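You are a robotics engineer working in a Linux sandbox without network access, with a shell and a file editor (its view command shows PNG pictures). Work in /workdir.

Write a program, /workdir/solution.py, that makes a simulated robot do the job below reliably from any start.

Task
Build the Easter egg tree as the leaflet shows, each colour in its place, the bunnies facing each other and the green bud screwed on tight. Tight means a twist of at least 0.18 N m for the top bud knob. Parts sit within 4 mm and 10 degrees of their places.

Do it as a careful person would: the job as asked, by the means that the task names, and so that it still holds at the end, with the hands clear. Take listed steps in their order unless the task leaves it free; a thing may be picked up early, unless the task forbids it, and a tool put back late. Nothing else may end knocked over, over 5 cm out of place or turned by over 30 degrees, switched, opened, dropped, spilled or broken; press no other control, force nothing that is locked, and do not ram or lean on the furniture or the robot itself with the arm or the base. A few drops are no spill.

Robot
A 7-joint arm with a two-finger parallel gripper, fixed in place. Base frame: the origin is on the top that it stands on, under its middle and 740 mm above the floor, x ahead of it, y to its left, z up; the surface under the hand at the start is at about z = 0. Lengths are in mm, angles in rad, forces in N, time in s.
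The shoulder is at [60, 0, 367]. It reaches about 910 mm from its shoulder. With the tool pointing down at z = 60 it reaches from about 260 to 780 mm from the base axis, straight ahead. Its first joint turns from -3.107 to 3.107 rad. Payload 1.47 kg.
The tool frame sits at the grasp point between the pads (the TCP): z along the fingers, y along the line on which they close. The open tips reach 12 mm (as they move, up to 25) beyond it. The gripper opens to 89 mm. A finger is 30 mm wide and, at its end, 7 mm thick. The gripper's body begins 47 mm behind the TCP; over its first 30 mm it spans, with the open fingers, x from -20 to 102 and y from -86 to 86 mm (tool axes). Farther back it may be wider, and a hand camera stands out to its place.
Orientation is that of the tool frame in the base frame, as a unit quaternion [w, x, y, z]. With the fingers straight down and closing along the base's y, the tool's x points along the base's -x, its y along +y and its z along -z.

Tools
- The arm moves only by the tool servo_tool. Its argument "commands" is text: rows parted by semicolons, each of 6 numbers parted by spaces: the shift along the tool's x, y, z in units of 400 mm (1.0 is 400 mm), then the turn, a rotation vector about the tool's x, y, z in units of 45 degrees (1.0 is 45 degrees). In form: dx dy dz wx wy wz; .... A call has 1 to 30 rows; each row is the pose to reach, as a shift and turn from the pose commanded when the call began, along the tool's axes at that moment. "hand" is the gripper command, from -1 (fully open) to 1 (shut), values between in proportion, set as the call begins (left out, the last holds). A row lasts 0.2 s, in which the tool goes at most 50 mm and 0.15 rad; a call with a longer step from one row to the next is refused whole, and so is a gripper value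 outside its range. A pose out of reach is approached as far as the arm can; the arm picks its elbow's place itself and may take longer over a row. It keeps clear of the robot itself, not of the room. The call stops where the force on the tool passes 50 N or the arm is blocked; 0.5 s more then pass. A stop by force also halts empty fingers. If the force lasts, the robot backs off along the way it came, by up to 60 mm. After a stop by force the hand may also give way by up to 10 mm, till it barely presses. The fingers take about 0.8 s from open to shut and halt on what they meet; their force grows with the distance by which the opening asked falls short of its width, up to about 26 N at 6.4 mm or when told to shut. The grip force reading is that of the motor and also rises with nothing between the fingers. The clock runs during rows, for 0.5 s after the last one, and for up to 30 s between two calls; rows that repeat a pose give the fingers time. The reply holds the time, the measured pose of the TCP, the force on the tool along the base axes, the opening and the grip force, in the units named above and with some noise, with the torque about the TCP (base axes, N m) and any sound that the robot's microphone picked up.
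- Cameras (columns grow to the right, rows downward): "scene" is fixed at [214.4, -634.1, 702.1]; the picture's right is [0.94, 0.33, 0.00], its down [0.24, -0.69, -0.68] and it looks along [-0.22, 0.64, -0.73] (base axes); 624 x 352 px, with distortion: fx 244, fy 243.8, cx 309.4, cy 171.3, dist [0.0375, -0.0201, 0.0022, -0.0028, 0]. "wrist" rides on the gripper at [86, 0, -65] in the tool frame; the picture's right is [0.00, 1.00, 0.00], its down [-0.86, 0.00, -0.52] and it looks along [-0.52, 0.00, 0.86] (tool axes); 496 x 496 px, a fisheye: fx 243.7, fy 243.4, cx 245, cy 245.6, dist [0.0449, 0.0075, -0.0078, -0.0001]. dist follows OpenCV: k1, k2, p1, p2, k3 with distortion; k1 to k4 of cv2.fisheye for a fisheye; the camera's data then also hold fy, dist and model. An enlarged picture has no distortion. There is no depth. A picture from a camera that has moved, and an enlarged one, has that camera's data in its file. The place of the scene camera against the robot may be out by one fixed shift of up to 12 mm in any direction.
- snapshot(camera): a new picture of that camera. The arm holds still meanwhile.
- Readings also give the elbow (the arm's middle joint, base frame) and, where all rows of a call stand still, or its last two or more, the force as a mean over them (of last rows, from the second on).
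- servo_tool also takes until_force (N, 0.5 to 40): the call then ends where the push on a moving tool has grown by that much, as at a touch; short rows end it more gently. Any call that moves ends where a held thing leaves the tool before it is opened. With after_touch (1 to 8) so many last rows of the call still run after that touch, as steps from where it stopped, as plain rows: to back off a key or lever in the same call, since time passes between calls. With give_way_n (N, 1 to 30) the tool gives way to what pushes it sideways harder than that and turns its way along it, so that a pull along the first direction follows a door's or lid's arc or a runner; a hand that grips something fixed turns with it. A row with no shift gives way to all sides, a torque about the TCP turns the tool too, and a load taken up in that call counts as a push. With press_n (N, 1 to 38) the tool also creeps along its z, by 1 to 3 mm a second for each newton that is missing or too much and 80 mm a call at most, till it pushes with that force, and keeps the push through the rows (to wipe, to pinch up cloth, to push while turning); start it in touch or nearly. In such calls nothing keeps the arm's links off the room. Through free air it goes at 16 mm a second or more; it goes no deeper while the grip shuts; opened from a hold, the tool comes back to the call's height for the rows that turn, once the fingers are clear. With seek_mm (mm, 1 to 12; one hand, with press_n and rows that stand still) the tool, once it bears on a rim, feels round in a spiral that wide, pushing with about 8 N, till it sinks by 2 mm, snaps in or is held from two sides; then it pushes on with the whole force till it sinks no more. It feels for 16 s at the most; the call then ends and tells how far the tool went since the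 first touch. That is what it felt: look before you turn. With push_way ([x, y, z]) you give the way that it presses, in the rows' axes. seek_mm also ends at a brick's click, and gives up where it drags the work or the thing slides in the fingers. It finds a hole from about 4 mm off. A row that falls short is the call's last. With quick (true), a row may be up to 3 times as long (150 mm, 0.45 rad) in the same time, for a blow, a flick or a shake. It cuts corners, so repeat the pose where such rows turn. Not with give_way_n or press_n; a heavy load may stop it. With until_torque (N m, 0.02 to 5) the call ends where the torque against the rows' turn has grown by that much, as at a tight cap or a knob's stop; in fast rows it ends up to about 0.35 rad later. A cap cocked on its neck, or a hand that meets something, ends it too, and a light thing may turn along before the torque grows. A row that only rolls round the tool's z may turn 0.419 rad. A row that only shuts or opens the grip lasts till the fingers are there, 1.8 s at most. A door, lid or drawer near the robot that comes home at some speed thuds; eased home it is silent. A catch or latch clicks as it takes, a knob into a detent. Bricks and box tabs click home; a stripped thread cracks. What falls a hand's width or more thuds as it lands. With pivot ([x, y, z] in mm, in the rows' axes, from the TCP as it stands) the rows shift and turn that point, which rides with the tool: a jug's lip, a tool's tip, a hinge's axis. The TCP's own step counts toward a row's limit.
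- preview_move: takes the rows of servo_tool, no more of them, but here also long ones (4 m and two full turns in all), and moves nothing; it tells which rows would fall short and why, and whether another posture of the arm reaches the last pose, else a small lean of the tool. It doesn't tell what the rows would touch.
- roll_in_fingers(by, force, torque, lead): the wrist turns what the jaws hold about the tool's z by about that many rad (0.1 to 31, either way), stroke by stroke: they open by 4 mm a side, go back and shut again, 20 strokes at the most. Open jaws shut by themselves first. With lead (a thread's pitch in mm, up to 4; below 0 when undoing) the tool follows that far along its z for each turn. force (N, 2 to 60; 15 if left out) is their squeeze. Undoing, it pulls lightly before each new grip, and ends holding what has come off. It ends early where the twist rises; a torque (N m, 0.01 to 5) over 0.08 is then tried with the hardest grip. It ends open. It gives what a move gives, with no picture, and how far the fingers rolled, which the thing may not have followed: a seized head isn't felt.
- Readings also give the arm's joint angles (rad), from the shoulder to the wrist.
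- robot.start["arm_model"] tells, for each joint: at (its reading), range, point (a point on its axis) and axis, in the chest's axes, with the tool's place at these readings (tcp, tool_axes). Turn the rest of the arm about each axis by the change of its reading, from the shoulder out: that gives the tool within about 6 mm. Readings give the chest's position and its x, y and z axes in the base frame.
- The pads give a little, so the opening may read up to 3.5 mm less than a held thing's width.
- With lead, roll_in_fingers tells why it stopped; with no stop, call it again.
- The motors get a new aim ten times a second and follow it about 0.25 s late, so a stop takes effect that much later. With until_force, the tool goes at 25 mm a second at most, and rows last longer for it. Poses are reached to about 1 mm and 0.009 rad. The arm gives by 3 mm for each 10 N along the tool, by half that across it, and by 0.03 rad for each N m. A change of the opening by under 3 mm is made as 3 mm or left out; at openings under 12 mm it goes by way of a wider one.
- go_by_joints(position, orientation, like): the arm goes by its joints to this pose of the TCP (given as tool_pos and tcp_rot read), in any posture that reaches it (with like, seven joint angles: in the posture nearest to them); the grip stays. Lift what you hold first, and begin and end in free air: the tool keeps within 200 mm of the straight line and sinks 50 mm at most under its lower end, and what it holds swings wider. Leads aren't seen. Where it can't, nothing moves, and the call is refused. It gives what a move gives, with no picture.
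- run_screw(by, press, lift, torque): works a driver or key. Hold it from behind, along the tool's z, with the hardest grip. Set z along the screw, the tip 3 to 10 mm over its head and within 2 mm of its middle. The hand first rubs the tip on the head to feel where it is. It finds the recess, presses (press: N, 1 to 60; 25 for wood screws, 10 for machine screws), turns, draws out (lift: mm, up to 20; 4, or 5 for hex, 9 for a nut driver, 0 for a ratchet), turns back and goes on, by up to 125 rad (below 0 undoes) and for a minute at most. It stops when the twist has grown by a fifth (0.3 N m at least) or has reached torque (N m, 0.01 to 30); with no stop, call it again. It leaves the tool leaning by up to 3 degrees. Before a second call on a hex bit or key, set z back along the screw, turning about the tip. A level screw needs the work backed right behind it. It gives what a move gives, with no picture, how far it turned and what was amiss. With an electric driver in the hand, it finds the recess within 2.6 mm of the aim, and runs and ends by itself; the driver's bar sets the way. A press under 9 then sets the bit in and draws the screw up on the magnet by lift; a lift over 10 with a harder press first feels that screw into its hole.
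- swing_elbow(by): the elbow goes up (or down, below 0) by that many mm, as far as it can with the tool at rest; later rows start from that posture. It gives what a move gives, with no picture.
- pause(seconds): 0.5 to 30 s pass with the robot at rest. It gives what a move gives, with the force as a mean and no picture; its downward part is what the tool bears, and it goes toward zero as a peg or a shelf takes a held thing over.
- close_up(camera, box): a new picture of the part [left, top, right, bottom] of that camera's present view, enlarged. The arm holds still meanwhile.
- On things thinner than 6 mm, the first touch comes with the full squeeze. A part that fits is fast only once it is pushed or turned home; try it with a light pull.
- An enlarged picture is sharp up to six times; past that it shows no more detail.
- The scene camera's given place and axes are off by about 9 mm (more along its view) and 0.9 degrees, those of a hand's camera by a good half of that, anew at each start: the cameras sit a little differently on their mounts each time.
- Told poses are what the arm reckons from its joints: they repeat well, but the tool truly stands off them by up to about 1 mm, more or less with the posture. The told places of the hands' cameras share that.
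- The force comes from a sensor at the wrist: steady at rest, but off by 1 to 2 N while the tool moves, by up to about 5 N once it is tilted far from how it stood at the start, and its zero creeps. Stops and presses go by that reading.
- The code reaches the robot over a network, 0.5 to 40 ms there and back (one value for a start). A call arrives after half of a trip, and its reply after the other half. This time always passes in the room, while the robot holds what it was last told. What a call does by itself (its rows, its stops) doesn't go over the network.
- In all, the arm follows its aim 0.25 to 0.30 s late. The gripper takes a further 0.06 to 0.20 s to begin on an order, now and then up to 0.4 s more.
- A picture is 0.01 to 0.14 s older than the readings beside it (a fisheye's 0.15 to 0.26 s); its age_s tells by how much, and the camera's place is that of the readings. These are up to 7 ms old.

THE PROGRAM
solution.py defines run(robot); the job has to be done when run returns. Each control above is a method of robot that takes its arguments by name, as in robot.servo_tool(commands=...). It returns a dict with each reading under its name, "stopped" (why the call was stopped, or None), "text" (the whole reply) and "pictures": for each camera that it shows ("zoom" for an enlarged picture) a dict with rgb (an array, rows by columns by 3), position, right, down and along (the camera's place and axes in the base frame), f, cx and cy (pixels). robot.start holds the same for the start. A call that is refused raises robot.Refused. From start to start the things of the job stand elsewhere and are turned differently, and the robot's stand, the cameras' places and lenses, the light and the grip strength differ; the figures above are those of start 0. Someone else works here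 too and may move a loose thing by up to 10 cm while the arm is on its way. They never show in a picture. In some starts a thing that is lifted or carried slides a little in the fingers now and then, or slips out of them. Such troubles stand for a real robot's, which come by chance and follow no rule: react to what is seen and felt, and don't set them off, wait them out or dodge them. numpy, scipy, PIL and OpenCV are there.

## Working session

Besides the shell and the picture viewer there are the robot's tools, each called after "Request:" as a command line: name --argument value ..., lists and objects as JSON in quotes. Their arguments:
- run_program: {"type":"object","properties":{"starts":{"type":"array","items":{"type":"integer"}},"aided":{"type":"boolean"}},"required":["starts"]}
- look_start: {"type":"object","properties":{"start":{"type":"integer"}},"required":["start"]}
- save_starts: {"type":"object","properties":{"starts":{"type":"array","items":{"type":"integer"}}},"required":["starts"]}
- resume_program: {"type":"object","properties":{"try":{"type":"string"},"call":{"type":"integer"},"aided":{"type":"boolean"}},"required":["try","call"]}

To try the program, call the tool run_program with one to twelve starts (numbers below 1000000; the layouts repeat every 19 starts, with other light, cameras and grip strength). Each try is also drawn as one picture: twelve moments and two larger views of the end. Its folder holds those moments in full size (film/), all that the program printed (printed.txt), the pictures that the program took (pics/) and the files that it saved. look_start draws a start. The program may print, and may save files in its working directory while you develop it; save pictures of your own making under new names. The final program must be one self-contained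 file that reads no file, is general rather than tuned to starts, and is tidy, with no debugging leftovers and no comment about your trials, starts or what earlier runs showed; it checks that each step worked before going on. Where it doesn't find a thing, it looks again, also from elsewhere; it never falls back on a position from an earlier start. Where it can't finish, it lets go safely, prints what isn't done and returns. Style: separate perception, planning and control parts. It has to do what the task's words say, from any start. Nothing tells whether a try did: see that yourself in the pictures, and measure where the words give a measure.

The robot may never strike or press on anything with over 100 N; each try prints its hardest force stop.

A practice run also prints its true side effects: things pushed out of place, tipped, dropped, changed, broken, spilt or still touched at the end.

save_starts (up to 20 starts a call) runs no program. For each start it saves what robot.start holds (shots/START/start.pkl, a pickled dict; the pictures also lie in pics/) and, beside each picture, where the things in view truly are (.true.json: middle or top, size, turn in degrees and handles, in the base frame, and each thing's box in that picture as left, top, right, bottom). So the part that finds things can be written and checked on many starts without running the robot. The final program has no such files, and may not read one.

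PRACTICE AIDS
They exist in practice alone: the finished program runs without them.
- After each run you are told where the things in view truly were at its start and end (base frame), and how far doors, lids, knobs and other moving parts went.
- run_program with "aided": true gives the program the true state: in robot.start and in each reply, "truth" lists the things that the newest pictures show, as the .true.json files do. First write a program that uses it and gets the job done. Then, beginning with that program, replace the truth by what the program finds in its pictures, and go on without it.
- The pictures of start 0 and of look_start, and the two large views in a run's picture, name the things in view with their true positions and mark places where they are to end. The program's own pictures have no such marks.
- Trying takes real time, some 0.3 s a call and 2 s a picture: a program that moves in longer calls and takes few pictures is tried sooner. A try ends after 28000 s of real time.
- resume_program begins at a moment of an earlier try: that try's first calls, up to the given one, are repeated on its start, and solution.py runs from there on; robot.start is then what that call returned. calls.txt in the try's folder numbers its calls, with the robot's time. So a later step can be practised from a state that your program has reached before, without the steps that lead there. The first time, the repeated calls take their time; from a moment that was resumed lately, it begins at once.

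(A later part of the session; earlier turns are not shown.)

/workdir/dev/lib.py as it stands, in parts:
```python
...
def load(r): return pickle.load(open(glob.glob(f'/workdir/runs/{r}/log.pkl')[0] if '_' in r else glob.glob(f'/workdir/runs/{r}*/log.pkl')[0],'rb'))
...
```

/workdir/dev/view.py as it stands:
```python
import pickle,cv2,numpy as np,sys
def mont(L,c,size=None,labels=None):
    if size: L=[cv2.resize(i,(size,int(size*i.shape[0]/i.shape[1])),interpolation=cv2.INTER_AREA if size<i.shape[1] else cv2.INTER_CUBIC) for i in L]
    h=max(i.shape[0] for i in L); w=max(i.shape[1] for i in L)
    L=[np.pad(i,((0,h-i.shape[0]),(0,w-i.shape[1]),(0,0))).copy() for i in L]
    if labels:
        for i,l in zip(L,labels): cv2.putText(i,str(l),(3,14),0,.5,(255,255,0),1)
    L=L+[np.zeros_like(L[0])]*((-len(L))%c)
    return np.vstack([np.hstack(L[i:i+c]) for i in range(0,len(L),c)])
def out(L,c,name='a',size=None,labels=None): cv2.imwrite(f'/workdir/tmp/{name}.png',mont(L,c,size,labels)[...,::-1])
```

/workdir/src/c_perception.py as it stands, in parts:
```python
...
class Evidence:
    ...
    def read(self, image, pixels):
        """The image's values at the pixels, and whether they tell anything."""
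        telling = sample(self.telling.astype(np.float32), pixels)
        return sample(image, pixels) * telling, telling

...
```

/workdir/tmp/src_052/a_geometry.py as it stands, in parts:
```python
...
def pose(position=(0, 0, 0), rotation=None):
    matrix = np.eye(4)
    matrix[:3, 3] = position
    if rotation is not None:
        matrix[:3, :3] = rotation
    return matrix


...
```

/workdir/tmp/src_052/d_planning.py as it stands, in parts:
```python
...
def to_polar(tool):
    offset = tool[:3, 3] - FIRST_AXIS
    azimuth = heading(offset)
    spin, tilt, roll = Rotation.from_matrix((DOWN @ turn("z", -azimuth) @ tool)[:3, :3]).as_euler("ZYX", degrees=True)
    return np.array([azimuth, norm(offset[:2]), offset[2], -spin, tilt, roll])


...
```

```bash
cd /workdir; sed -n 1,330p src/d_planning.py
```

```text
# ======================================================================================
# Planning
# ======================================================================================

# ---- The arm ------------------------------------------------------------------------------------

UP = np.array([0.0, 0.0, 1.0])
DOWN = pose(rotation=np.diag([1.0, -1.0, -1.0]))
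SHOULDER = np.array([60.0, 0.0, 367.0])
UPPER_ARM, FOREARM, WRIST_TO_TOOL = np.array([[52.5, 0, 293], [-77.5, 0, 342.5], [-76, 0, 247]])
JOINT_LIMITS = np.array([[-3.05, -2.02, -3.05, -0.05, -3.05, -1.65, -3.05], [3.05, 2.05, 3.05, 3.15, 3.05, 3.1, 3.05]])


def from_polar(polar):
    """The tool's pose for (azimuth, radius, height, spin, tilt, roll) about the arm's first axis.

    With no spin the camera is on the far side of the hand; with a tilt above 0 it is raised.
    """
    azimuth, radius, height, spin, tilt, roll = polar
    return (pose(FIRST_AXIS) @ turn("z", azimuth) @ shift(radius, 0, height)
            @ turn("z", spin) @ DOWN @ turn("y", tilt) @ turn("x", roll))


def to_polar(tool):
    offset = tool[:3, 3] - FIRST_AXIS
    azimuth = heading(offset)
    spin, tilt, roll = Rotation.from_matrix((DOWN @ turn("z", -azimuth) @ tool)[:3, :3]).as_euler("ZYX", degrees=True)
    return np.array([azimuth, norm(offset[:2]), offset[2], -spin, tilt, roll])


def polar_line(start, end, step, angle_step):
    """Poses evenly spaced from one polar place to another, without the first."""
    probe = [from_polar(polar) for polar in np.linspace(start, end, 7)]
    moves = np.array([to_vector(inv(a) @ b) for a, b in zip(probe, probe[1:])])
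    count = 6 * max(norm(moves[:, :3], axis=1).max() / step, np.degrees(norm(moves[:, 3:], axis=1).max()) / angle_step)
    return [from_polar(polar) for polar in np.linspace(start, end, int(count) + 2)[1:]]


def joint_turns(axis, angles):
    return Rotation.from_rotvec(np.multiply.outer(angles, np.eye(3)[axis])).as_matrix()


def postures(tool):
    """Joint angles (rad) that put the tool there with the arm off the pole, for a range of angles of the last joint."""
    last = np.linspace(-3, 3, 61)
    wrist = tool[:3, :3] @ np.diag([-1.0, -1.0, 1.0]) @ joint_turns(2, -last)
    reach = tool[:3, 3] - wrist @ WRIST_TO_TOOL - SHOULDER
    line, upper, fore = unit(reach), norm(UPPER_ARM), norm(FOREARM)
    bend = ((reach * reach).sum(1) - upper**2 - fore**2) / (2 * upper * fore)
    elbow = np.arccos(bend.clip(-1, 1)) + np.arctan2(*UPPER_ARM[::2]) - np.arctan2(*FOREARM[::2])
    span = UPPER_ARM + joint_turns(1, elbow) @ FOREARM
    lean = np.arctan2(span[:, 0], span[:, 2])
    along = (line * wrist[:, :, 1]).sum(1)
    across = wrist[:, :, 1] - along[:, None] * line
    swivel = -along / np.tan(elbow - lean) / (norm(across, axis=1) + 1e-9)
    found = []
    for side in (1, -1):
        out = (swivel[:, None] * unit(across)
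               + side * np.sqrt((1 - swivel**2).clip(0))[:, None] * np.cross(line, unit(across)))
        arm = np.stack([out, np.cross(line, out), line], -1) @ joint_turns(1, -lean)
        rest = (arm @ joint_turns(1, elbow)).transpose(0, 2, 1) @ wrist
        spine = np.r_[np.linspace(0 * reach, arm @ UPPER_ARM, 4), np.linspace(arm @ UPPER_ARM, reach, 6)] + SHOULDER
        off_pole = norm(spine[..., :2] - POLE, axis=-1).min(0) > 115
        for sign in (1, -1):
            joints = np.c_[np.arctan2(sign * arm[:, 1, 2], sign * arm[:, 0, 2]), sign * np.arccos(arm[:, 2, 2].clip(-1, 1)),
                           np.arctan2(sign * arm[:, 2, 1], -sign * arm[:, 2, 0]), elbow,
                           np.arctan2(-rest[:, 0, 1], rest[:, 1, 1]), np.arctan2(-rest[:, 2, 0], rest[:, 2, 2]), last]
            found.append(joints[(abs(bend) < 1) & (abs(swivel) < 1) & off_pole])
    joints = np.vstack(found)
    return joints[((joints > JOINT_LIMITS[0]) & (joints < JOINT_LIMITS[1])).all(1)]


def swivel(joints):
    """How far the elbow is swung out of the upright plane, as the joints show it."""
    return np.degrees(np.hypot(joints[..., 2], joints[..., 4] / 2))


def likely_posture(tool):
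    """The posture with the elbow most nearly up, or None if the tool's pose is out of reach."""
    joints = postures(tool)
    joints = joints[abs(wrap(np.degrees(joints[:, 0]) - heading(tool[:3, 3] - FIRST_AXIS))) < 110]
    return joints[swivel(joints).argmin()] if len(joints) else None


def skeleton(joints):
    """The turns of all links, and the places of the elbow and the wrist."""
    turns = list(itertools.accumulate((joint_turns(2 - i % 2, angle) for i, angle in enumerate(joints)), np.matmul))
    elbow = SHOULDER + turns[2] @ UPPER_ARM
    return turns, elbow, elbow + turns[3] @ FOREARM


def tool_at(joints):
    turns, _, wrist = skeleton(joints)
    return pose(wrist + turns[5] @ WRIST_TO_TOOL, turns[6] * [-1, -1, 1])


def tracked(joints, tools):
    """The postures in which the arm follows these poses: it moves its joints as little as it can."""
    for aim in tools:
        for _ in range(3):
            (turns, elbow, wrist), tool = skeleton(joints), tool_at(joints)
            axes = np.array([frame[:, 2 - i % 2] for i, frame in enumerate(turns)])
            pivots = np.array([SHOULDER, SHOULDER, SHOULDER, elbow, wrist, wrist, tool[:3, 3]])
            rates = np.c_[np.cross(axes, tool[:3, 3] - pivots) / 300, axes]
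            miss = np.r_[(aim - tool)[:3, 3] / 300, to_vector(aim @ inv(tool))[3:]]
            step = rates @ np.linalg.solve(rates.T @ rates + 1e-4 * np.eye(6), miss)
            joints = (joints + step / max(1, abs(step).max() / 0.15)).clip(*JOINT_LIMITS)
        yield joints


def link_balls(joints):
    """Balls (x, y, z, radius) along the forearm and the wrist."""
    turns, elbow, wrist = skeleton(joints)
    flange = wrist + turns[5] @ (WRIST_TO_TOOL * [1, 0, 0])
    balls = np.r_[np.linspace([*elbow, 85], [*wrist, 65], 7), np.linspace([*wrist, 65], [*flange, 55], 3)]
    if abs(joints[5]) < 0.35:  # a nearly straight wrist may swing round to any side of the tool
        balls = np.r_[balls, moved_balls(pose(flange, turns[5]), np.c_[circle(76, n=8), np.full((8, 2), [0, 60])])]
    return balls


# ---- Keeping clear ------------------------------------------------------------------------------


def box_balls(low, high, spacing, radius=0.0):
    """Balls spread over the faces of a box."""
    axes = [np.linspace(a, b, int(np.ceil(abs(b - a) / spacing)) + 1) for a, b in zip(low, high)]
    points = np.stack(np.meshgrid(*axes), -1).reshape(-1, 3)
    points = points[(np.isclose(points, low) | np.isclose(points, high)).any(1)]
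    return np.c_[points, np.full(len(points), radius)]


HOUSING_BALLS = np.vstack([
    box_balls((-19, -50, -49), (25, 50, -77), 13, 2), box_balls((-34, -48, -81), (34, 48, -145), 17, 4),
    box_balls((-52, -30, -84), (-36, 30, -114), 15, 3), np.linspace((90, 0, -78, 24), (38, 0, -125, 16), 5),
    np.linspace((0, 0, -165, 46), (0, 0, -250, 46), 4)])
SIGHT_LINE = np.linspace((*CAMERA_MOUNT[:3, 3], 0), (26, 0, -8, 0), 12)


@functools.cache
def finger_balls(gap):
    inner, tip = gap / 2, fingertip(gap)
    knuckle = min(inner + 47, 84)
    bends = [(inner + 12, tip - 30), (inner + 22, tip - 38), (knuckle, tip - 62), (knuckle - 5, tip - 90)]
    link = np.vstack([np.linspace(a, b, 4) for a, b in zip(bends, bends[1:])])
    balls = np.vstack([box_balls((-13.5, inner + 2, tip - 2), (13.5, inner + 5, tip - 44), 6, 2),
                       box_balls((-14, inner + 11, tip - 22), (14, inner + 11, tip - 44), 9, 2),
                       [(x, y, z, 3) for x in (-16, 0, 16) for y, z in link]])
    return np.r_[balls, balls * [1, -1, 1, 1]]


def part_balls(kind):
    balls = []
    for piece in kind.blocks:
        radius = min(piece.half.min(), 8)
        local = box_balls(radius - piece.half, piece.half - radius, 12, radius)
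        balls.append(np.c_[apply(piece.frame, local[:, :3]), local[:, 3]])
    return np.vstack(balls)


def moved_balls(frame, balls):
    return np.c_[apply(frame, balls[:, :3]), balls[:, 3]]


def arm_balls(tool, gap):
    """The hand and the forearm as they are likely to be with the tool at that pose."""
    return np.r_[moved_balls(tool, np.r_[finger_balls(round(gap)), HOUSING_BALLS]), link_balls(likely_posture(tool))]


class Obstacles:
    """Distances from balls to some things, and to the walls and furniture that stand round the table."""

    FAR, OPEN_RADIUS = 60.0, 420.0

    def __init__(self, things, table=None):
        blocks = [(thing.pose @ piece.frame, piece) for thing in things for piece in thing.kind.blocks]
        self.table = table
        self.centres = np.array([frame[:3, 3] for frame, _ in blocks])
        self.axes = np.array([frame[:3, :3] for frame, _ in blocks])
        self.halves = np.array([piece.half for _, piece in blocks])
        self.corners = np.array([piece.corner for _, piece in blocks])
        self.extents = np.einsum("bij,bj->bi", abs(self.axes), self.halves)

    def distances(self, balls):
        points, radii = balls[:, :3], balls[:, 3]
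        low, high = (points - radii[:, None]).min(0) - self.FAR, (points + radii[:, None]).max(0) + self.FAR
        near = ((self.centres + self.extents > low) & (self.centres - self.extents < high)).all(1)
        nearest = np.full(len(balls), np.inf)
        if near.any():
            corners = self.corners[near, None]
            out = abs((points - self.centres[near, None]) @ self.axes[near]) - self.halves[near, None]
            x, y, z = out[..., 0] + corners, out[..., 1] + corners, out[..., 2]
            side = np.hypot(x.clip(0), y.clip(0)) + np.maximum(x, y).clip(max=0) - corners
            nearest = (np.hypot(side.clip(0), z.clip(0)) + np.maximum(side, z).clip(max=0)).min(0)
        if self.table:
            within = self.OPEN_RADIUS - norm(points[:, :2] - FIRST_AXIS[:2], axis=1)
            nearest = np.minimum(nearest, np.maximum(self.table.margin(points) - 15, within))
        return np.minimum(nearest - radii, self.FAR)


def in_the_way(parts, balls):
    return [part for part in parts if Obstacles([part]).distances(balls).min() < 8]


class Space:
    """The room that the hand and the arm have among the things on the table."""

    def __init__(self, things, table, reserved=None):
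        """Nothing is to be put down among the balls reserved."""
        self.room, self.base = Obstacles(things, table), Obstacles([Thing(ROBOT_BASE, UPRIGHT)])
        self.reserved, self.known_efforts = reserved, {}

    def clearance(self, tool, gap, load=None, joints=None):
        """The least distance of the hand, its load (balls in the tool's frame) and the arm from anything."""
        fingers, housing = moved_balls(tool, finger_balls(round(gap))), moved_balls(tool, HOUSING_BALLS)
        hand = np.r_[fingers, housing]
        gaps = [self.room.distances(hand).min(), self.base.distances(hand).min() - 5,
                (housing[:, 2] - housing[:, 3]).min(), (fingers[:, 2] - fingers[:, 3]).min() + 12]
        if load is not None:
            load = moved_balls(tool, load)
            gaps += [self.room.distances(load).min(), self.base.distances(load).min()]
        return min(gaps + ([] if joints is None else [self.arm_clearance(joints)]))

    def arm_clearance(self, joints):
        links = link_balls(joints)
        return min(self.room.distances(links).min(), (links[:, 2] - links[:, 3]).min())

    def free_run(self, joints, tools):
        """How many of these poses the arm can follow from its posture before its links stray too near to something."""
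        floor = min(self.arm_clearance(joints) - 1, 8)
        for count, (posture, tool) in enumerate(zip(tracked(joints, tools), tools)):
            room = self.arm_clearance(posture)
            if room < floor:
                plain = likely_posture(tool)
                if plain is None or room < min(self.arm_clearance(plain) - 6, 8):
                    return count
        return len(tools)

    def effort(self, tools, gap):
        """A cost for working at these poses, from tightness, awkward reach and a blocked view; None if it can't be."""
        key = (gap, np.round(tools, 3).tobytes())
        if key not in self.known_efforts:
            self.known_efforts[key] = self.reckon_effort(tools, gap)
        return self.known_efforts[key]

    def reckon_effort(self, tools, gap, least=2.0):
        spin = abs(to_polar(tools[0])[3])
        if spin > 166:
            return None
        tightest, strain = Obstacles.FAR, 0.0
        for i, tool in enumerate(tools):
            joints = None
            if i in (0, len(tools) - 1):
                joints = likely_posture(tool) if self.clearance(tool, gap) >= least else None
                if joints is None or swivel(joints) > 75:
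                    return None
                bend = joints[5] * np.cos(joints[4])
                strain = max(strain, (swivel(joints) / 28) ** 2 + max(0, 0.9 - joints[3]) * 4 + np.clip(0.25 - bend, 0, 0.3) * 12)
            tightest = min(tightest, self.clearance(tool, gap, joints=joints))
            if tightest < least:
                return None
        sight = self.room.distances(np.vstack([moved_balls(tool, SIGHT_LINE) for tool in tools[-3:]])).min()
        return strain + (spin / 115) ** 4 + max(0, 11 - tightest) ** 2 / 10 + np.clip(14 - sight, 0, 12) / 2

    def free_spots(self, kind, near, count=4):
        """Roomy places on the table, within easy reach, where a part of that kind can be put down."""
        spots = np.array([from_polar((azimuth, radius, 0, 0, 0, 0))[:3, 3]
                          for azimuth in range(-110, 111, 5) for radius in range(280, 600, 30)])
        balls = np.c_[spots + [0, 0, 12], np.full(len(spots), kind.radius + 20)]
        room = np.minimum(self.room.distances(balls), self.room.table.margin(spots) - kind.radius - 60)
        if self.reserved is not None:
            apart = norm(balls[:, None, :3] - self.reserved[:, :3], axis=2) - self.reserved[:, 3] - balls[:, 3:]
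            room = np.minimum(room, apart.min(1) - kind.radius)
        chosen = []
        for i in np.argsort(norm(spots - near, axis=1) / 25 + abs(norm(spots - FIRST_AXIS, axis=1) - 400) / 25 - room):
            if room[i] > 0 and all(norm(spots[i] - other) > 70 for other in chosen) and len(chosen) < count:
                chosen.append(spots[i])
        return chosen


# ---- Routes -------------------------------------------------------------------------------------


def explore(start, goal, is_clear):
    """A free way between two hemmed-in polar places, or None: random trees grow from both till they meet."""
    chance, scale = np.random.default_rng(0), np.array([5, 1, 1, 1.2, 2.5, 2.5])
    trees = [[[start]], [[goal]]]

    def nearest(tree, place):
        return tree[norm((np.array([path[-1] for path in tree]) - place) * scale, axis=1).argmin()]

    for attempt in range(3000):
        side = attempt % 2
        aim = trees[side][0][0] + chance.normal(0, [40, 120, 150, 50, 20, 0]) * chance.uniform(0.3, 1.3)
        aim[3] = np.clip(aim[3], -170, 170)
        path = nearest(trees[side], aim)
        path = path + [path[-1] + unit((aim - path[-1]) * scale) / scale * chance.uniform(15, 50)]
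        if is_clear(*path[-2:]):
            trees[side].append(path)
            other = nearest(trees[1 - side], path[-1])
            if is_clear(path[-1], other[-1]):
                ahead, places = (path + other[::-1])[::1 - 2 * side], []
                while len(ahead) > 1:
                    ahead = ahead[next((i for i in range(len(ahead) - 1, 1, -1) if is_clear(ahead[0], ahead[i])), 1):]
                    places.append(ahead[0])
                return places
    return None


def routes(space, start, goal, gap, load=None):
    """Collision-free lists of polar places from start to goal, the plain and roomy ones first."""
    ends = [from_polar(start), from_polar(goal)]
    end_room = [min(space.clearance(tool, gap, load, likely_posture(tool)) - 1.5, 5) for tool in ends]
    if likely_posture(ends[1]) is None or end_room[1] < -2:
        return

    @functools.cache
    def room_along(a, b, plenty):
        for tool in polar_line(np.array(a), np.array(b), 14, 4):
            needed = min([plenty] + [room + plenty / 130 * norm(tool[:2, 3] - end[:2, 3]) for room, end in zip(end_room, ends)])
            joints = likely_posture(tool)
            if joints is None or space.clearance(tool, gap, load, joints) < needed:
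                return False
        return True

    def is_clear(a, b, plenty=20):
        return room_along(tuple(a), tuple(b), plenty)

    def raised(polar, height, radii=(0, 1e3)):
```

```bash
cd /workdir; cat > dev/t_roll2.py <<'E'
exec(open('/workdir/dev/lib.py').read())
for r in sys.argv[1:]:
    L=load(r); print(r); C=L['calls']; first=None
    def T(rep): w,x,y,z=rep['tcp_rot']; return pose(rep['tool_pos'],Rotation.from_quat([x,y,z,w]).as_matrix())
    for i,(n,k,rep,t) in enumerate(C):
        if n=='roll_in_fingers':
            if first is None: first=next(c[2] for c in C[:i][::-1] if 'joint angles' in c[2]); print('   start',to_polar(T(first)),np.array(first['joint angles']))
            print('  ',i,np.array(rep['tool_pos'])-first['tool_pos'],'spin %.0f lean %.1f'%(to_polar(T(rep))[3],np.degrees(np.arccos(-T(rep)[2,2]))),np.array(rep['joint angles']),np.array(rep['contact_force']),'%.0f'%rep['clock'])
    del L,C
E
python3 dev/t_roll2.py 052_start16 052_start1 052_start15 050_start13; sed -n 100,112p src/b_kit.py; sed -n 400,425p src/d_planning.py; grep -n "TIGHT\|THREAD" src/*.py
```

```text
052_start16
   start [-27.43 235.13 220.8  -79.98  -0.78   0.29] [-0.78 -0.77  0.34  2.97  0.3   0.93  1.16]
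   823 [0.2 0.3 0.7] spin 109 lean 0.8 [ 0.51 -1.26 -1.02  2.89 -0.96  1.39 -1.14] [ 0.3 -0.1 -0.1] 1207
   824 [ 0.6  0.4 -0.6] spin -171 lean 1.2 [-0.53 -0.76  0.06  2.99  0.06  0.89  2.93] [0.5 0.1 0. ] 1269
   825 [ 0.2  0.5 -1.1] spin 164 lean 1.2 [-0.93 -0.84  0.52  2.98  0.47  0.96  3.06] [0.9 0.  0.3] 1295
   826 [ 0.2  0.5 -1. ] spin 164 lean 1.2 [-0.93 -0.84  0.52  2.98  0.47  0.96  3.06] [ 0.9 -0.1  0.2] 1315
   840 [ 0.2  0.3 -1.1] spin 164 lean 1.2 [-0.93 -0.84  0.53  2.98  0.47  0.96  3.06] [0.9 0.  0.2] 1349
   854 [ 0.2  0.3 -1.1] spin 164 lean 1.2 [-0.93 -0.84  0.53  2.98  0.47  0.96  3.06] [0.8 0.1 0.1] 1387
052_start1
   start [-25.03 306.59 220.4   75.59   0.09   0.46] [-0.82 -0.42  0.39  2.75  0.22  0.8  -1.49]
   1082 [-0.6 -0.5 -1.3] spin -171 lean 1.2 [-1.06 -0.47  0.64  2.75  0.41  0.83  2.67] [-0.1 -0.4  0.2] 1618
   1083 [ 0.2 -1.1 -4.1] spin 159 lean 0.6 [-1.29 -0.57  0.88  2.74  0.58  0.88  3.06] [ 0.  -0.6  0.5] 1680
   1084 [ 0.2 -0.9 -4. ] spin -124 lean 0.6 [-0.95 -0.44  0.54  2.76  0.33  0.79  1.92] [-0.2 -0.5  0.7] 1704
   1085 [ 0.2 -0.9 -4.1] spin -147 lean 0.6 [-1.02 -0.46  0.61  2.76  0.37  0.8   2.28] [-0.2 -0.6  0.6] 1718
052_start15
   start [  8.15 408.42 221.5   34.3   -0.83   0.08] [ 0.79 -0.04 -0.64  2.41 -0.05  0.78 -0.56]
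   781 [-0.2  0.1 -4.4] spin -146 lean 0.6 [ 0.17 -0.04 -0.03  2.44  0.01  0.74  2.55] [-0.2  0.3  0.1] 1149
   782 [ 0.1  0.3 -5.2] spin -157 lean 1.1 [ 0.04 -0.04  0.11  2.44 -0.01  0.73  2.75] [-0.1  0.3 -0.1] 1212
   783 [-0.8 -0.3 -6.5] spin 21 lean 0.9 [ 0.1  -0.04  0.04  2.45  0.    0.72 -0.37] [-0.1  0.5  0. ] 1246
   784 [-0.4  0.  -6.5] spin -2 lean 1.0 [ 0.09 -0.04  0.05  2.45  0.    0.72  0.02] [-0.3  0.5 -0.3] 1260
050_start13
   start [-14.18 231.45 220.6  -79.95  -1.31   0.44] [-0.56 -0.79  0.34  2.98  0.33  0.95  1.13]
   845 [ 0.3  0.1 -2.3] spin 86 lean 0.8 [ 0.53 -1.03 -0.87  2.93 -0.78  1.17 -0.9 ] [-0.2  0.7 -0.2] 1239
   846 [ 0.1 -0.4 -5.8] spin 38 lean 1.4 [ 0.49 -1.   -0.86  2.94 -0.75  1.13 -0.1 ] [-0.2  0.5 -0.1] 1314
   847 [ 0.2 -0.4 -7.4] spin -32 lean 1.7 [ 0.18 -0.81 -0.54  2.98 -0.43  0.95  0.86] [-0.3  0.4  0.1] 1356
   848 [ 0.2 -0.3 -7.5] spin -59 lean 1.5 [ 0.07 -0.77 -0.41  2.98 -0.32  0.92  1.26] [-0.3  0.5 -0.2] 1371
    "tulip", "clay",
    [lathe([(11.9, 0), (12.73, 0.86), (13.66, 21.3)], "clay"), lathe([(16.1, 21.3), (16.1, 26)], "clay"),
     lathe([(2, 26), (2, 43)], None, n=8),
     lathe([(2.5, 43), (8.1, 47), (9.1, 53), (6.6, 61)], "red", n=12, tolerance=1)],
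    [column(14, 0, 22), column(16, 22, 27), column(9, 27, 61)], lying=[turn("y", 81.5), turn("y", 103)])
BUD = Kind(
    "bud", "leaf",
    [lathe([(13, 0), (14, 1), (14, 16)], "leaf"),
     lathe([(14, 16), (15.6, 22), (15.6, 32), (11, 41.4), (1.5, 52.2)], "leaf")],
    [column(15.6, 0, 40), column(10, 40, 52)], [Rim(circle(4), 0.5, -1)], lying=[turn("y", 88)])
STAND = Kind(
    "stand", "green",
    [prism(rectangle(259.6, 119.6, corner=20), 2, STAND_TOP, "green", bevel=0.3),
    pad_depth: float = 12.0  # and how far back from the fingertips
    overhang: float = 0.0  # how much wider the hand has to open to pass the rest of the part
    least_slant: float = 0.0  # of the tool to the part's axis


def holds(kind):
    length, _, height = np.ptp(kind.points, axis=0)
    end_to_end = Hold((0, 0, height / 2), height, 0, ("x", 90), cost=8)
    if kind in EGGS.values():
        return [Hold((0, 0, 16.5), 32.2, 2.5), end_to_end]
    if kind is TULIP:
        return [Hold((0, 0, 23.7), 32, SOCKET_DEPTH + 2.5)]
    if kind is BUD:
        return [Hold((0, 0, 27), 31.2, 3, pad_depth=19), end_to_end]
    if kind is SHORT_SLEEVE:
        return [Hold((0, 0, 15), 28, 2), end_to_end]
    if kind is LONG_SLEEVE:
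        return [Hold((0, 0, 30), 28, 3), Hold((0, 0, 38), 28, 3, cost=0.4, pad_x=-6), end_to_end]
    if kind in (WHITE_BUNNY, BROWN_BUNNY):
        tail_and_belly = [Hold((-4.1, y, 22.5), 43, SOCKET_DEPTH + 2, ("z", 90), cost=6, overhang=14, least_slant=50)
                          for y in (-2.5, 2.5)]
        return [Hold((3, 0, 36), 14, SOCKET_DEPTH + 3), Hold((15, 0, 42.5), 14, SOCKET_DEPTH + 3, cost=4), *tail_and_belly]
    return [Hold((x, 0, 7.5), 28, 1.8, cost=abs(x) / 40) for x in (0, 25, 40, 55, 70, 85) if x < length / 2 - 20]


def pad_point(hold, rooms):
src/b_kit.py:16:THREAD_LEAD, THREAD_LENGTH = 1.25, 8.0
src/b_kit.py:17:PLACE_TOLERANCE, ANGLE_TOLERANCE, TIGHT_TORQUE = 4.0, 10.0, 0.18
src/f_job.py:291:        home = min(seat[2, 3], (self.scene.stand.pose @ step.seat)[2, 3]) + THREAD_LENGTH * (step.kind is BUD)
src/f_job.py:325:            if arm.command("roll_in_fingers", by=20, force=15, torque=TIGHT_TORQUE, lead=THREAD_LEAD):
src/f_job.py:328:        while len(twists) < 3 and max(twists, default=0) < 1.4 * TIGHT_TORQUE:
src/f_job.py:329:            arm.command("roll_in_fingers", by=1.5, force=60, torque=2 * TIGHT_TORQUE)
src/f_job.py:331:        return max(twists) > 1.1 * TIGHT_TORQUE
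src/f_job.py:344:            self.bud_is_tight = self.tighten(scene.seat(step) @ shift(0, 0, THREAD_LENGTH) @ symmetry @ transfer.grasp)
```

```bash
cd /workdir; sed -n 330,400p src/d_planning.py; echo ......; sed -n 425,660p src/d_planning.py; cat tmp/find_after.txt
```

```text
    def raised(polar, height, radii=(0, 1e3)):
        return np.r_[polar[0], np.clip(polar[1], *radii), max(polar[2], height), polar[3:]]

    if is_clear(start, goal):
        yield [goal]
    for height, radii, lift in itertools.product(
            (110, 170, 240, 300, 360, 420), ((240, 650), (330, 450), (340, 350), (430, 450)), (1e3, 40)):
        up, down = ([end, raised(end, min(height, end[2] + lift)), raised(end, height, radii)] for end in (start, goal))
        legs = [(a, b) for a, b in itertools.pairwise(up + down[::-1]) if abs(b - a).max() > 0.01]
        if all(is_clear(*leg) for leg in legs):
            yield [b for _, b in legs]
    for plenty in (18, 12, 7):
        places = explore(start, goal, functools.partial(is_clear, plenty=plenty))
        if places:
            yield places


def hubs(polar):
    """Polar places high above the table, those near this one first."""
    azimuth, radius, _, spin, tilt, _ = polar
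    near = [(azimuth, np.clip(radius, 345, 400), 380, spin, np.clip(tilt, -10, 31), 0),
            (azimuth, 400, 340, np.clip(spin, -120, 120), 0, 0), (azimuth, 450, 330, spin, tilt, 0)]
    inward = [(share * azimuth, reach, 380, spin / 2, tilt / 2, 0) for share in (0.7, 0.4, 0.1) for reach in (400, 330)]
    return np.array(near + inward)


def unwinding_ways(space, joints, gap, load=None):
    """Chains of postures in free air from a wound-up posture to a plain one, the roomiest first."""
    azimuth, _, _, spin, _, _ = to_polar(tool_at(joints))
    found = []
    for share, radius, height, fold in itertools.product((1, 0.6, 0.2), (345, 420), (380, 450), (0, 0.3, -0.3)):
        plain = likely_posture(from_polar((share * azimuth, radius, height, np.clip(spin, -120, 120), 0, 0)))
        chain = np.linspace(joints, plain, 21)
        chain[:, 3] += fold * np.sin(np.linspace(0, np.pi, 21))
        room = min(space.clearance(tool_at(posture), gap, load, posture) for posture in chain[2:])
        if room > 10:
            found.append((min(room, 40) + share - abs(fold), chain[4::4]))
    return [chain for _, chain in sorted(found, key=lambda way: -way[0])]


def viewpoint(target, distance, spin, tilt):
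    """The pose of the tool from which the camera looks straight at the target; farther off where the arm is cramped."""
    tool = from_polar((heading(target - FIRST_AXIS), 0, 0, spin, tilt, 0))
    for extra in (0, 50, 100, 150):
        tool[:3, 3] = target - tool[:3, :3] @ apply(CAMERA_MOUNT, (0, 0, distance + extra))
        joints = likely_posture(tool)
        if joints is not None and joints[3] < 2.97 and swivel(joints) < 50:
            break
    return tool


# ---- Grasps -------------------------------------------------------------------------------------

HOVER = 65.0  # how far from a part the hand stops to look at it
SEATING_TILTS = (-25, -12, 0, 12, 25, 35, 45, 55, 63, 72)  # further down, the camera would only graze the part's place
TABLE_TILTS = (-45, -40, -35, *SEATING_TILTS)
TABLE_GAP = 1.8  # how near the fingers may come to the table
LEANS = (0, 15, -15)  # a part that is set down leaning by so much rocks upright by itself


@dataclass(eq=False)
class Hold:
    """A place to hold a part."""

    point: tuple
    width: float
    floor: float  # how low on the part the fingers may come as it is seated
    turn: tuple = ("z", 0)  # of the closing line from the part's y
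    cost: float = 0.0
    pad_x: float = 0.0  # where across the pads it is best held
    pad_depth: float = 12.0  # and how far back from the fingertips
......
def pad_point(hold, rooms):
    """Where on the pad the hold goes: well inside it, with the fingers off the ground. rooms: (tilt, height) pairs."""
    tip = fingertip(hold.width)
    options = sorted(itertools.product((0, -3, 3, -6, 6, -9, 9, -11, 11), (19, 15, 12, 10, 8, 6.5, 5, 4)),
                     key=lambda option: (option[0] - hold.pad_x) ** 2 / 2 + (hold.pad_depth - option[1]) ** 2)
    for x, depth in options:
        slopes = [(np.sin(np.radians(tilt)), np.cos(np.radians(tilt)), room) for tilt, room in rooms]
        if all((depth - 2) * cos + 13.5 * abs(sin) + x * sin + 2 <= room for sin, cos, room in slopes):
            return x, tip - depth
    return None


@dataclass(eq=False)
class Transfer:
    """A way to move a part: the tool's pose in the part's frame, the poses of the part, and the way in and out."""

    cost: float
    part: Thing
    hold: Hold
    grasp: np.ndarray
    start: np.ndarray
    goal: np.ndarray
    way_out: np.ndarray
    opening: float


def same_poses(kind, frame):
    """The poses in which a part of that kind looks the same; a round part that lies keeps its y level."""
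    period = kind.period or (15 if frame[2, 2] > 0.9 else 360)
    return [frame @ turn("z", angle) for angle in np.arange(0, 360, period)]


def waiting_poses(kind, spot, lean, seat=None):
    """Standing poses on a spot; with a seat, those that are turned to the arm about as the seat is."""
    angles = np.arange(0, 360, 15)
    if kind.period and seat is not None:
        angle = heading(seat[:2, 0]) - heading(seat[:3, 3] - FIRST_AXIS) + heading(spot - FIRST_AXIS)
        angles = [angle + play + half_turn for play in (0, -25, 25) for half_turn in range(0, 360, kind.period)]
    return [pose(spot) @ turn("z", angle) @ kind.resting(turn("y", lean)) for angle in angles]


def lying_poses(space, part, spot):
    """The poses on a spot in which a part lies as it does now and from which it is easiest to stand up."""
    kind, found = part.kind, []
    for angle in range(0, 360, 45):
        goal = pose(spot) @ turn("z", angle) @ kind.resting(pose(rotation=part.pose[:3, :3]))
        costs = [transfer.cost for lean in LEANS
                 for transfer in transfers(space, Thing(kind, goal), waiting_poses(kind, spot, lean)[::2], 40, TABLE_TILTS)]
        found += [(min(costs), goal)] if costs else []
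    return [goal for _, goal in sorted(found, key=lambda option: option[0])[:3]]


def resting_places(space, held, near, gap, opening):
    """Poses on the table in which the held part can be put down, the best first: standing, or else as it hangs."""
    found = []
    for spot, standing, angle in itertools.product(space.free_spots(held.kind, near), (True, False), range(0, 360, 30)):
        tool = pose(spot) @ turn("z", angle) @ (inv(held.pose) if standing else DOWN)
        fingers = moved_balls(tool, finger_balls(round(gap)))[:, 2].min() - 2
        tool = shift(0, 0, -min(fingers, apply(tool @ held.pose, held.kind.points)[:, 2].min())) @ tool
        effort = space.effort([tool, shift(0, 0, 50) @ tool], opening) if tool[2, 2] < -0.15 else None
        if effort is not None:
            found.append((effort + 20 * (not standing), tool @ held.pose))
    return [goal for _, goal in sorted(found, key=lambda option: option[0])[:4]]


def tilt_of(tool):
    return np.degrees(np.arctan2(tool[2, 0], -tool[2, 2]))


def grasps(part, goal, tilts):
    """(cost, hold, grasp, fitting poses of the part) for taking a part and setting it at goal with the tool at a tilt."""
    kind, itself = part.kind, Obstacles([part])
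    attitude = UPRIGHT if goal[2, 2] > 0.995 else kind.resting(pose(rotation=goal[:3, :3]))
    on_table = apply(goal, kind.points)[:, 2].min() < 5
    for hold, flip, tilt in itertools.product(holds(kind), (0,) if part.upright and not kind.period else (0, 180), tilts):
        head_on = shift(*hold.point) @ turn(*hold.turn) @ turn("z", flip) @ DOWN
        slant = wrap(tilt - tilt_of(attitude @ head_on))
        aim = head_on @ turn("y", slant)
        starts = [start for start in same_poses(kind, part.pose) if abs((start @ aim)[2, 1]) < 0.2]
        if not starts or abs((attitude @ aim)[2, 1]) > 0.2 or abs(slant) < hold.least_slant:
            continue
        first = starts[0] @ aim
        pad = pad_point(hold, [(tilt_of(first), first[2, 3] - apply(part.pose, kind.points)[:, 2].min() - TABLE_GAP),
                               (tilt, (attitude @ aim)[2, 3] - (TABLE_GAP if on_table else hold.floor))])
        if pad is None or not -50 < tilt_of(first) < 80:
            continue
        grasp = aim @ shift(-pad[0], 0, -pad[1])
        if itself.distances(moved_balls(starts[0] @ grasp, HOUSING_BALLS)).min() >= 3:
            yield hold.cost + (tilt / 35) ** 2 + (fingertip(hold.width) - pad[1] < 6) * 0.5, hold, grasp, starts


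def ways_down(space, goals, grasp, width, rise):
    """For each goal onto which a part can be lowered by rise: (cost, that goal)."""
    heights = np.linspace(0, rise, int(rise / 20) + 2)
    for goal in goals:
        effort = space.effort([shift(0, 0, height) @ goal @ grasp for height in heights], width + 8)
        if effort is not None:
            yield effort, goal


def ways_in(space, starts, grasp, width):
    """For each pose of the part that can be taken: (cost, that pose, the way out, the fingers' opening)."""
    for start in starts:
        tool = start @ grasp
        overhung = space.base.distances(np.array([[*start[:2, 3], 86, 0]]))[0] < 45
        for extra, cost in ((13, 0), (7, 1.5)):
            way = unit(UP - tool[:3, 2] * (4 if overhung else 0.5))
            effort = space.effort([pose(way * d) @ tool for d in (0, 15, 35, HOVER)], width + extra)
            if effort is not None:
                yield effort + cost, start, way, width + extra
                break


def cheapest(options, count):
    return sorted(options, key=lambda option: option[0])[:count]


def typical_cost(options):
    """The mean cost of the three cheapest options, with a high price for each that is lacking."""
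    return np.mean(([option[0] for option in cheapest(options, 3)] + [30] * 3)[:3])


def transfers(space, part, goals, rise, tilts):
    """All ways to take a part and lower it by rise onto one of the goals, the best first."""
    found = []
    for cost, hold, grasp, starts in grasps(part, goals[0], tilts):
        width = hold.width + hold.overhang
        places = cheapest(ways_down(space, goals, grasp, width, rise), 3)
        picks = cheapest(ways_in(space, starts, grasp, width), 3) if places else []
        found += [Transfer(cost + pick[0] + place[0], part, hold, grasp, pick[1], place[1], *pick[2:])
                  for pick in picks for place in places]
    return sorted(found, key=lambda transfer: transfer.cost)


def step_transfers(space, part, step, seat):
    """All ways to take a part to the seat of a step, the best first."""
    return transfers(space, part, same_poses(step.kind, seat), step.depth + 30, (0,) if step.kind is BUD else SEATING_TILTS)


def seatings(space, step, seat):
    """The three easiest ways to lower a part onto its seat, wherever it was taken: (cost, the tool's pose, its opening)."""
    found, goals = [], same_poses(step.kind, seat)[::1 if step.kind.period else 2]
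    for cost, hold, grasp, _ in cheapest(grasps(Thing(step.kind, UPRIGHT), seat, SEATING_TILTS), None):
        if len(found) < 3 or cost < found[-1][0]:
            width = hold.width + hold.overhang
            ways = ways_down(space, goals, grasp, width, step.depth + 30)
            found = cheapest(found + [(cost + effort, goal @ grasp, width + 8) for effort, goal in ways], 3)
    return found


def pickings(space, part):
    """All ways to take a part, wherever it is to go: (cost, the tool's pose, its opening)."""
    return [(cost + effort, start @ grasp, opening) for cost, hold, grasp, starts in grasps(part, part.pose, TABLE_TILTS)
            for effort, start, _, opening in ways_in(space, starts, grasp, hold.width + hold.overhang)]


def hemmed_in(scene, steps):
    """The loose parts that will be much harder to take when their turn comes, as the tree will stand in the way."""
    found, around_stand = [], moved_balls(scene.stand.pose, part_balls(STAND)) + [0, 0, 0, 170]
    for part in in_the_way(scene.loose, around_stand):
        turn_of = max(i for i, step in enumerate(steps) if step.kind is part.kind)
        tree = [Thing(step.kind, scene.stand.pose @ step.seat) for step in steps[:turn_of] if step not in scene.built]
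        later = typical_cost(pickings(Space(scene.fixtures() + tree, scene.table), part))
        if later > 8 and later > typical_cost(pickings(Space(scene.fixtures(), scene.table), part)) + 4:
            found.append(part)
    return found


def relay_places(space, part, step, seat):
    """For the spots from which a part is easiest to take to its seat, the poses in which to stand it there."""
    kind, found = part.kind, []
    for spot in space.free_spots(kind, part.centre, 16):
        frames = waiting_poses(kind, spot, 0, seat)
        for group in [[frame] for frame in frames] if kind.period else [frames]:
            onward = step_transfers(space, Thing(kind, group[0]), step, seat)[:6]
            if onward and (norm((spot - part.centre)[:2]) > 40 or kind.period and group[0][:3, 0] @ part.pose[:3, 0] < 0.9):
                found.append((np.mean([transfer.cost for transfer in onward]) + 6 - len(onward), group))
    return [group for _, group in cheapest(found, 6)]


# ---- The stand's place --------------------------------------------------------------------------

LOW_SEAT = 50.0  # seats below this height are the ones that may be out of reach


def post_grasps(space, frame):
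    """The three best (cost, grasp) for lifting the stand by its post; it hangs steadiest if the fingers close along its y."""
    found = []
    for angle, tilt in itertools.product((0, 90, 180, 270), (0, -20, 20, -40, 40)):
        grasp = shift(*POST, POST_TOP - 12) @ turn("z", angle) @ DOWN @ turn("y", tilt)
        effort = space.effort([frame @ grasp, shift(0, 0, HOVER) @ frame @ grasp], 30)
        if effort is not None:
            found.append((effort + abs(tilt) / 8 + angle % 180 / 45, grasp))
    return cheapest(found, 3)


def stand_sweep(start, goal):
    """The balls that the stand passes through on its way."""
    change = to_vector(inv(start) @ goal)
    return np.vstack([moved_balls(start @ from_vector(change * share), part_balls(STAND)) for share in (0.25, 0.5, 0.75, 1)])


def stand_strain(scene, steps, frame):
    """How hard it is to reach the low seats that are still empty, with the stand at frame."""
    things, strain = [scene.leaflet, Thing(STAND, frame)], 0
    for step in steps:
        if step.seat[2, 3] < LOW_SEAT and step not in scene.built:
            ways = seatings(Space(things, scene.table), step, frame @ step.seat)
            strain += typical_cost(ways) + 100 * (not ways)
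        things.append(Thing(step.kind, frame @ step.seat))
    return strain


def stand_move(scene, steps, worth):
    """(goal, grasp) for moving the stand to where the work is easier by more than worth; None if there is no such place."""
    if any(step.seat[2, 3] > LOW_SEAT for step in scene.built):
        return None
    start, space, options = scene.stand.pose, Space([scene.leaflet], scene.table), []
    seats = np.array([step.seat[:3, 3] for step in steps if step.seat[2, 3] < LOW_SEAT])
    offsets, lifts = [(0, 0), *circle(44, n=8), *circle(90, n=12), *circle(140, n=12)], post_grasps(space, start)
    for offset, angle in itertools.product(offsets, (0, -12, 12, -25, 25)):
        goal = shift(*offset) @ start @ turn("z", angle)
        balls = stand_sweep(start, goal)
        grasp = next((grasp for _, grasp in lifts if space.effort([goal @ grasp], 30) is not None), None)
        if grasp is not None and min(space.room.distances(balls).min(), scene.table.margin(balls[:, :3]).min()) > 25:
            cost = norm(offset) / 20 + abs(angle) / 20 + sum(3 + part.kind.radius / 8 for part in in_the_way(scene.loose, balls))
            crowding = (230 - norm((apply(goal, seats) - FIRST_AXIS)[:, :2], axis=1)).clip(0).max() / 4
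            options.append((cost + crowding, cost, goal, grasp))
    options = [(stand_strain(scene, steps, goal) + cost, goal, grasp) for _, cost, goal, grasp in cheapest(options, 10)]
    for strain, goal, grasp in cheapest(options, 1):
        if strain + worth < stand_strain(scene, steps, start):
            return goal, grasp
    return None
```

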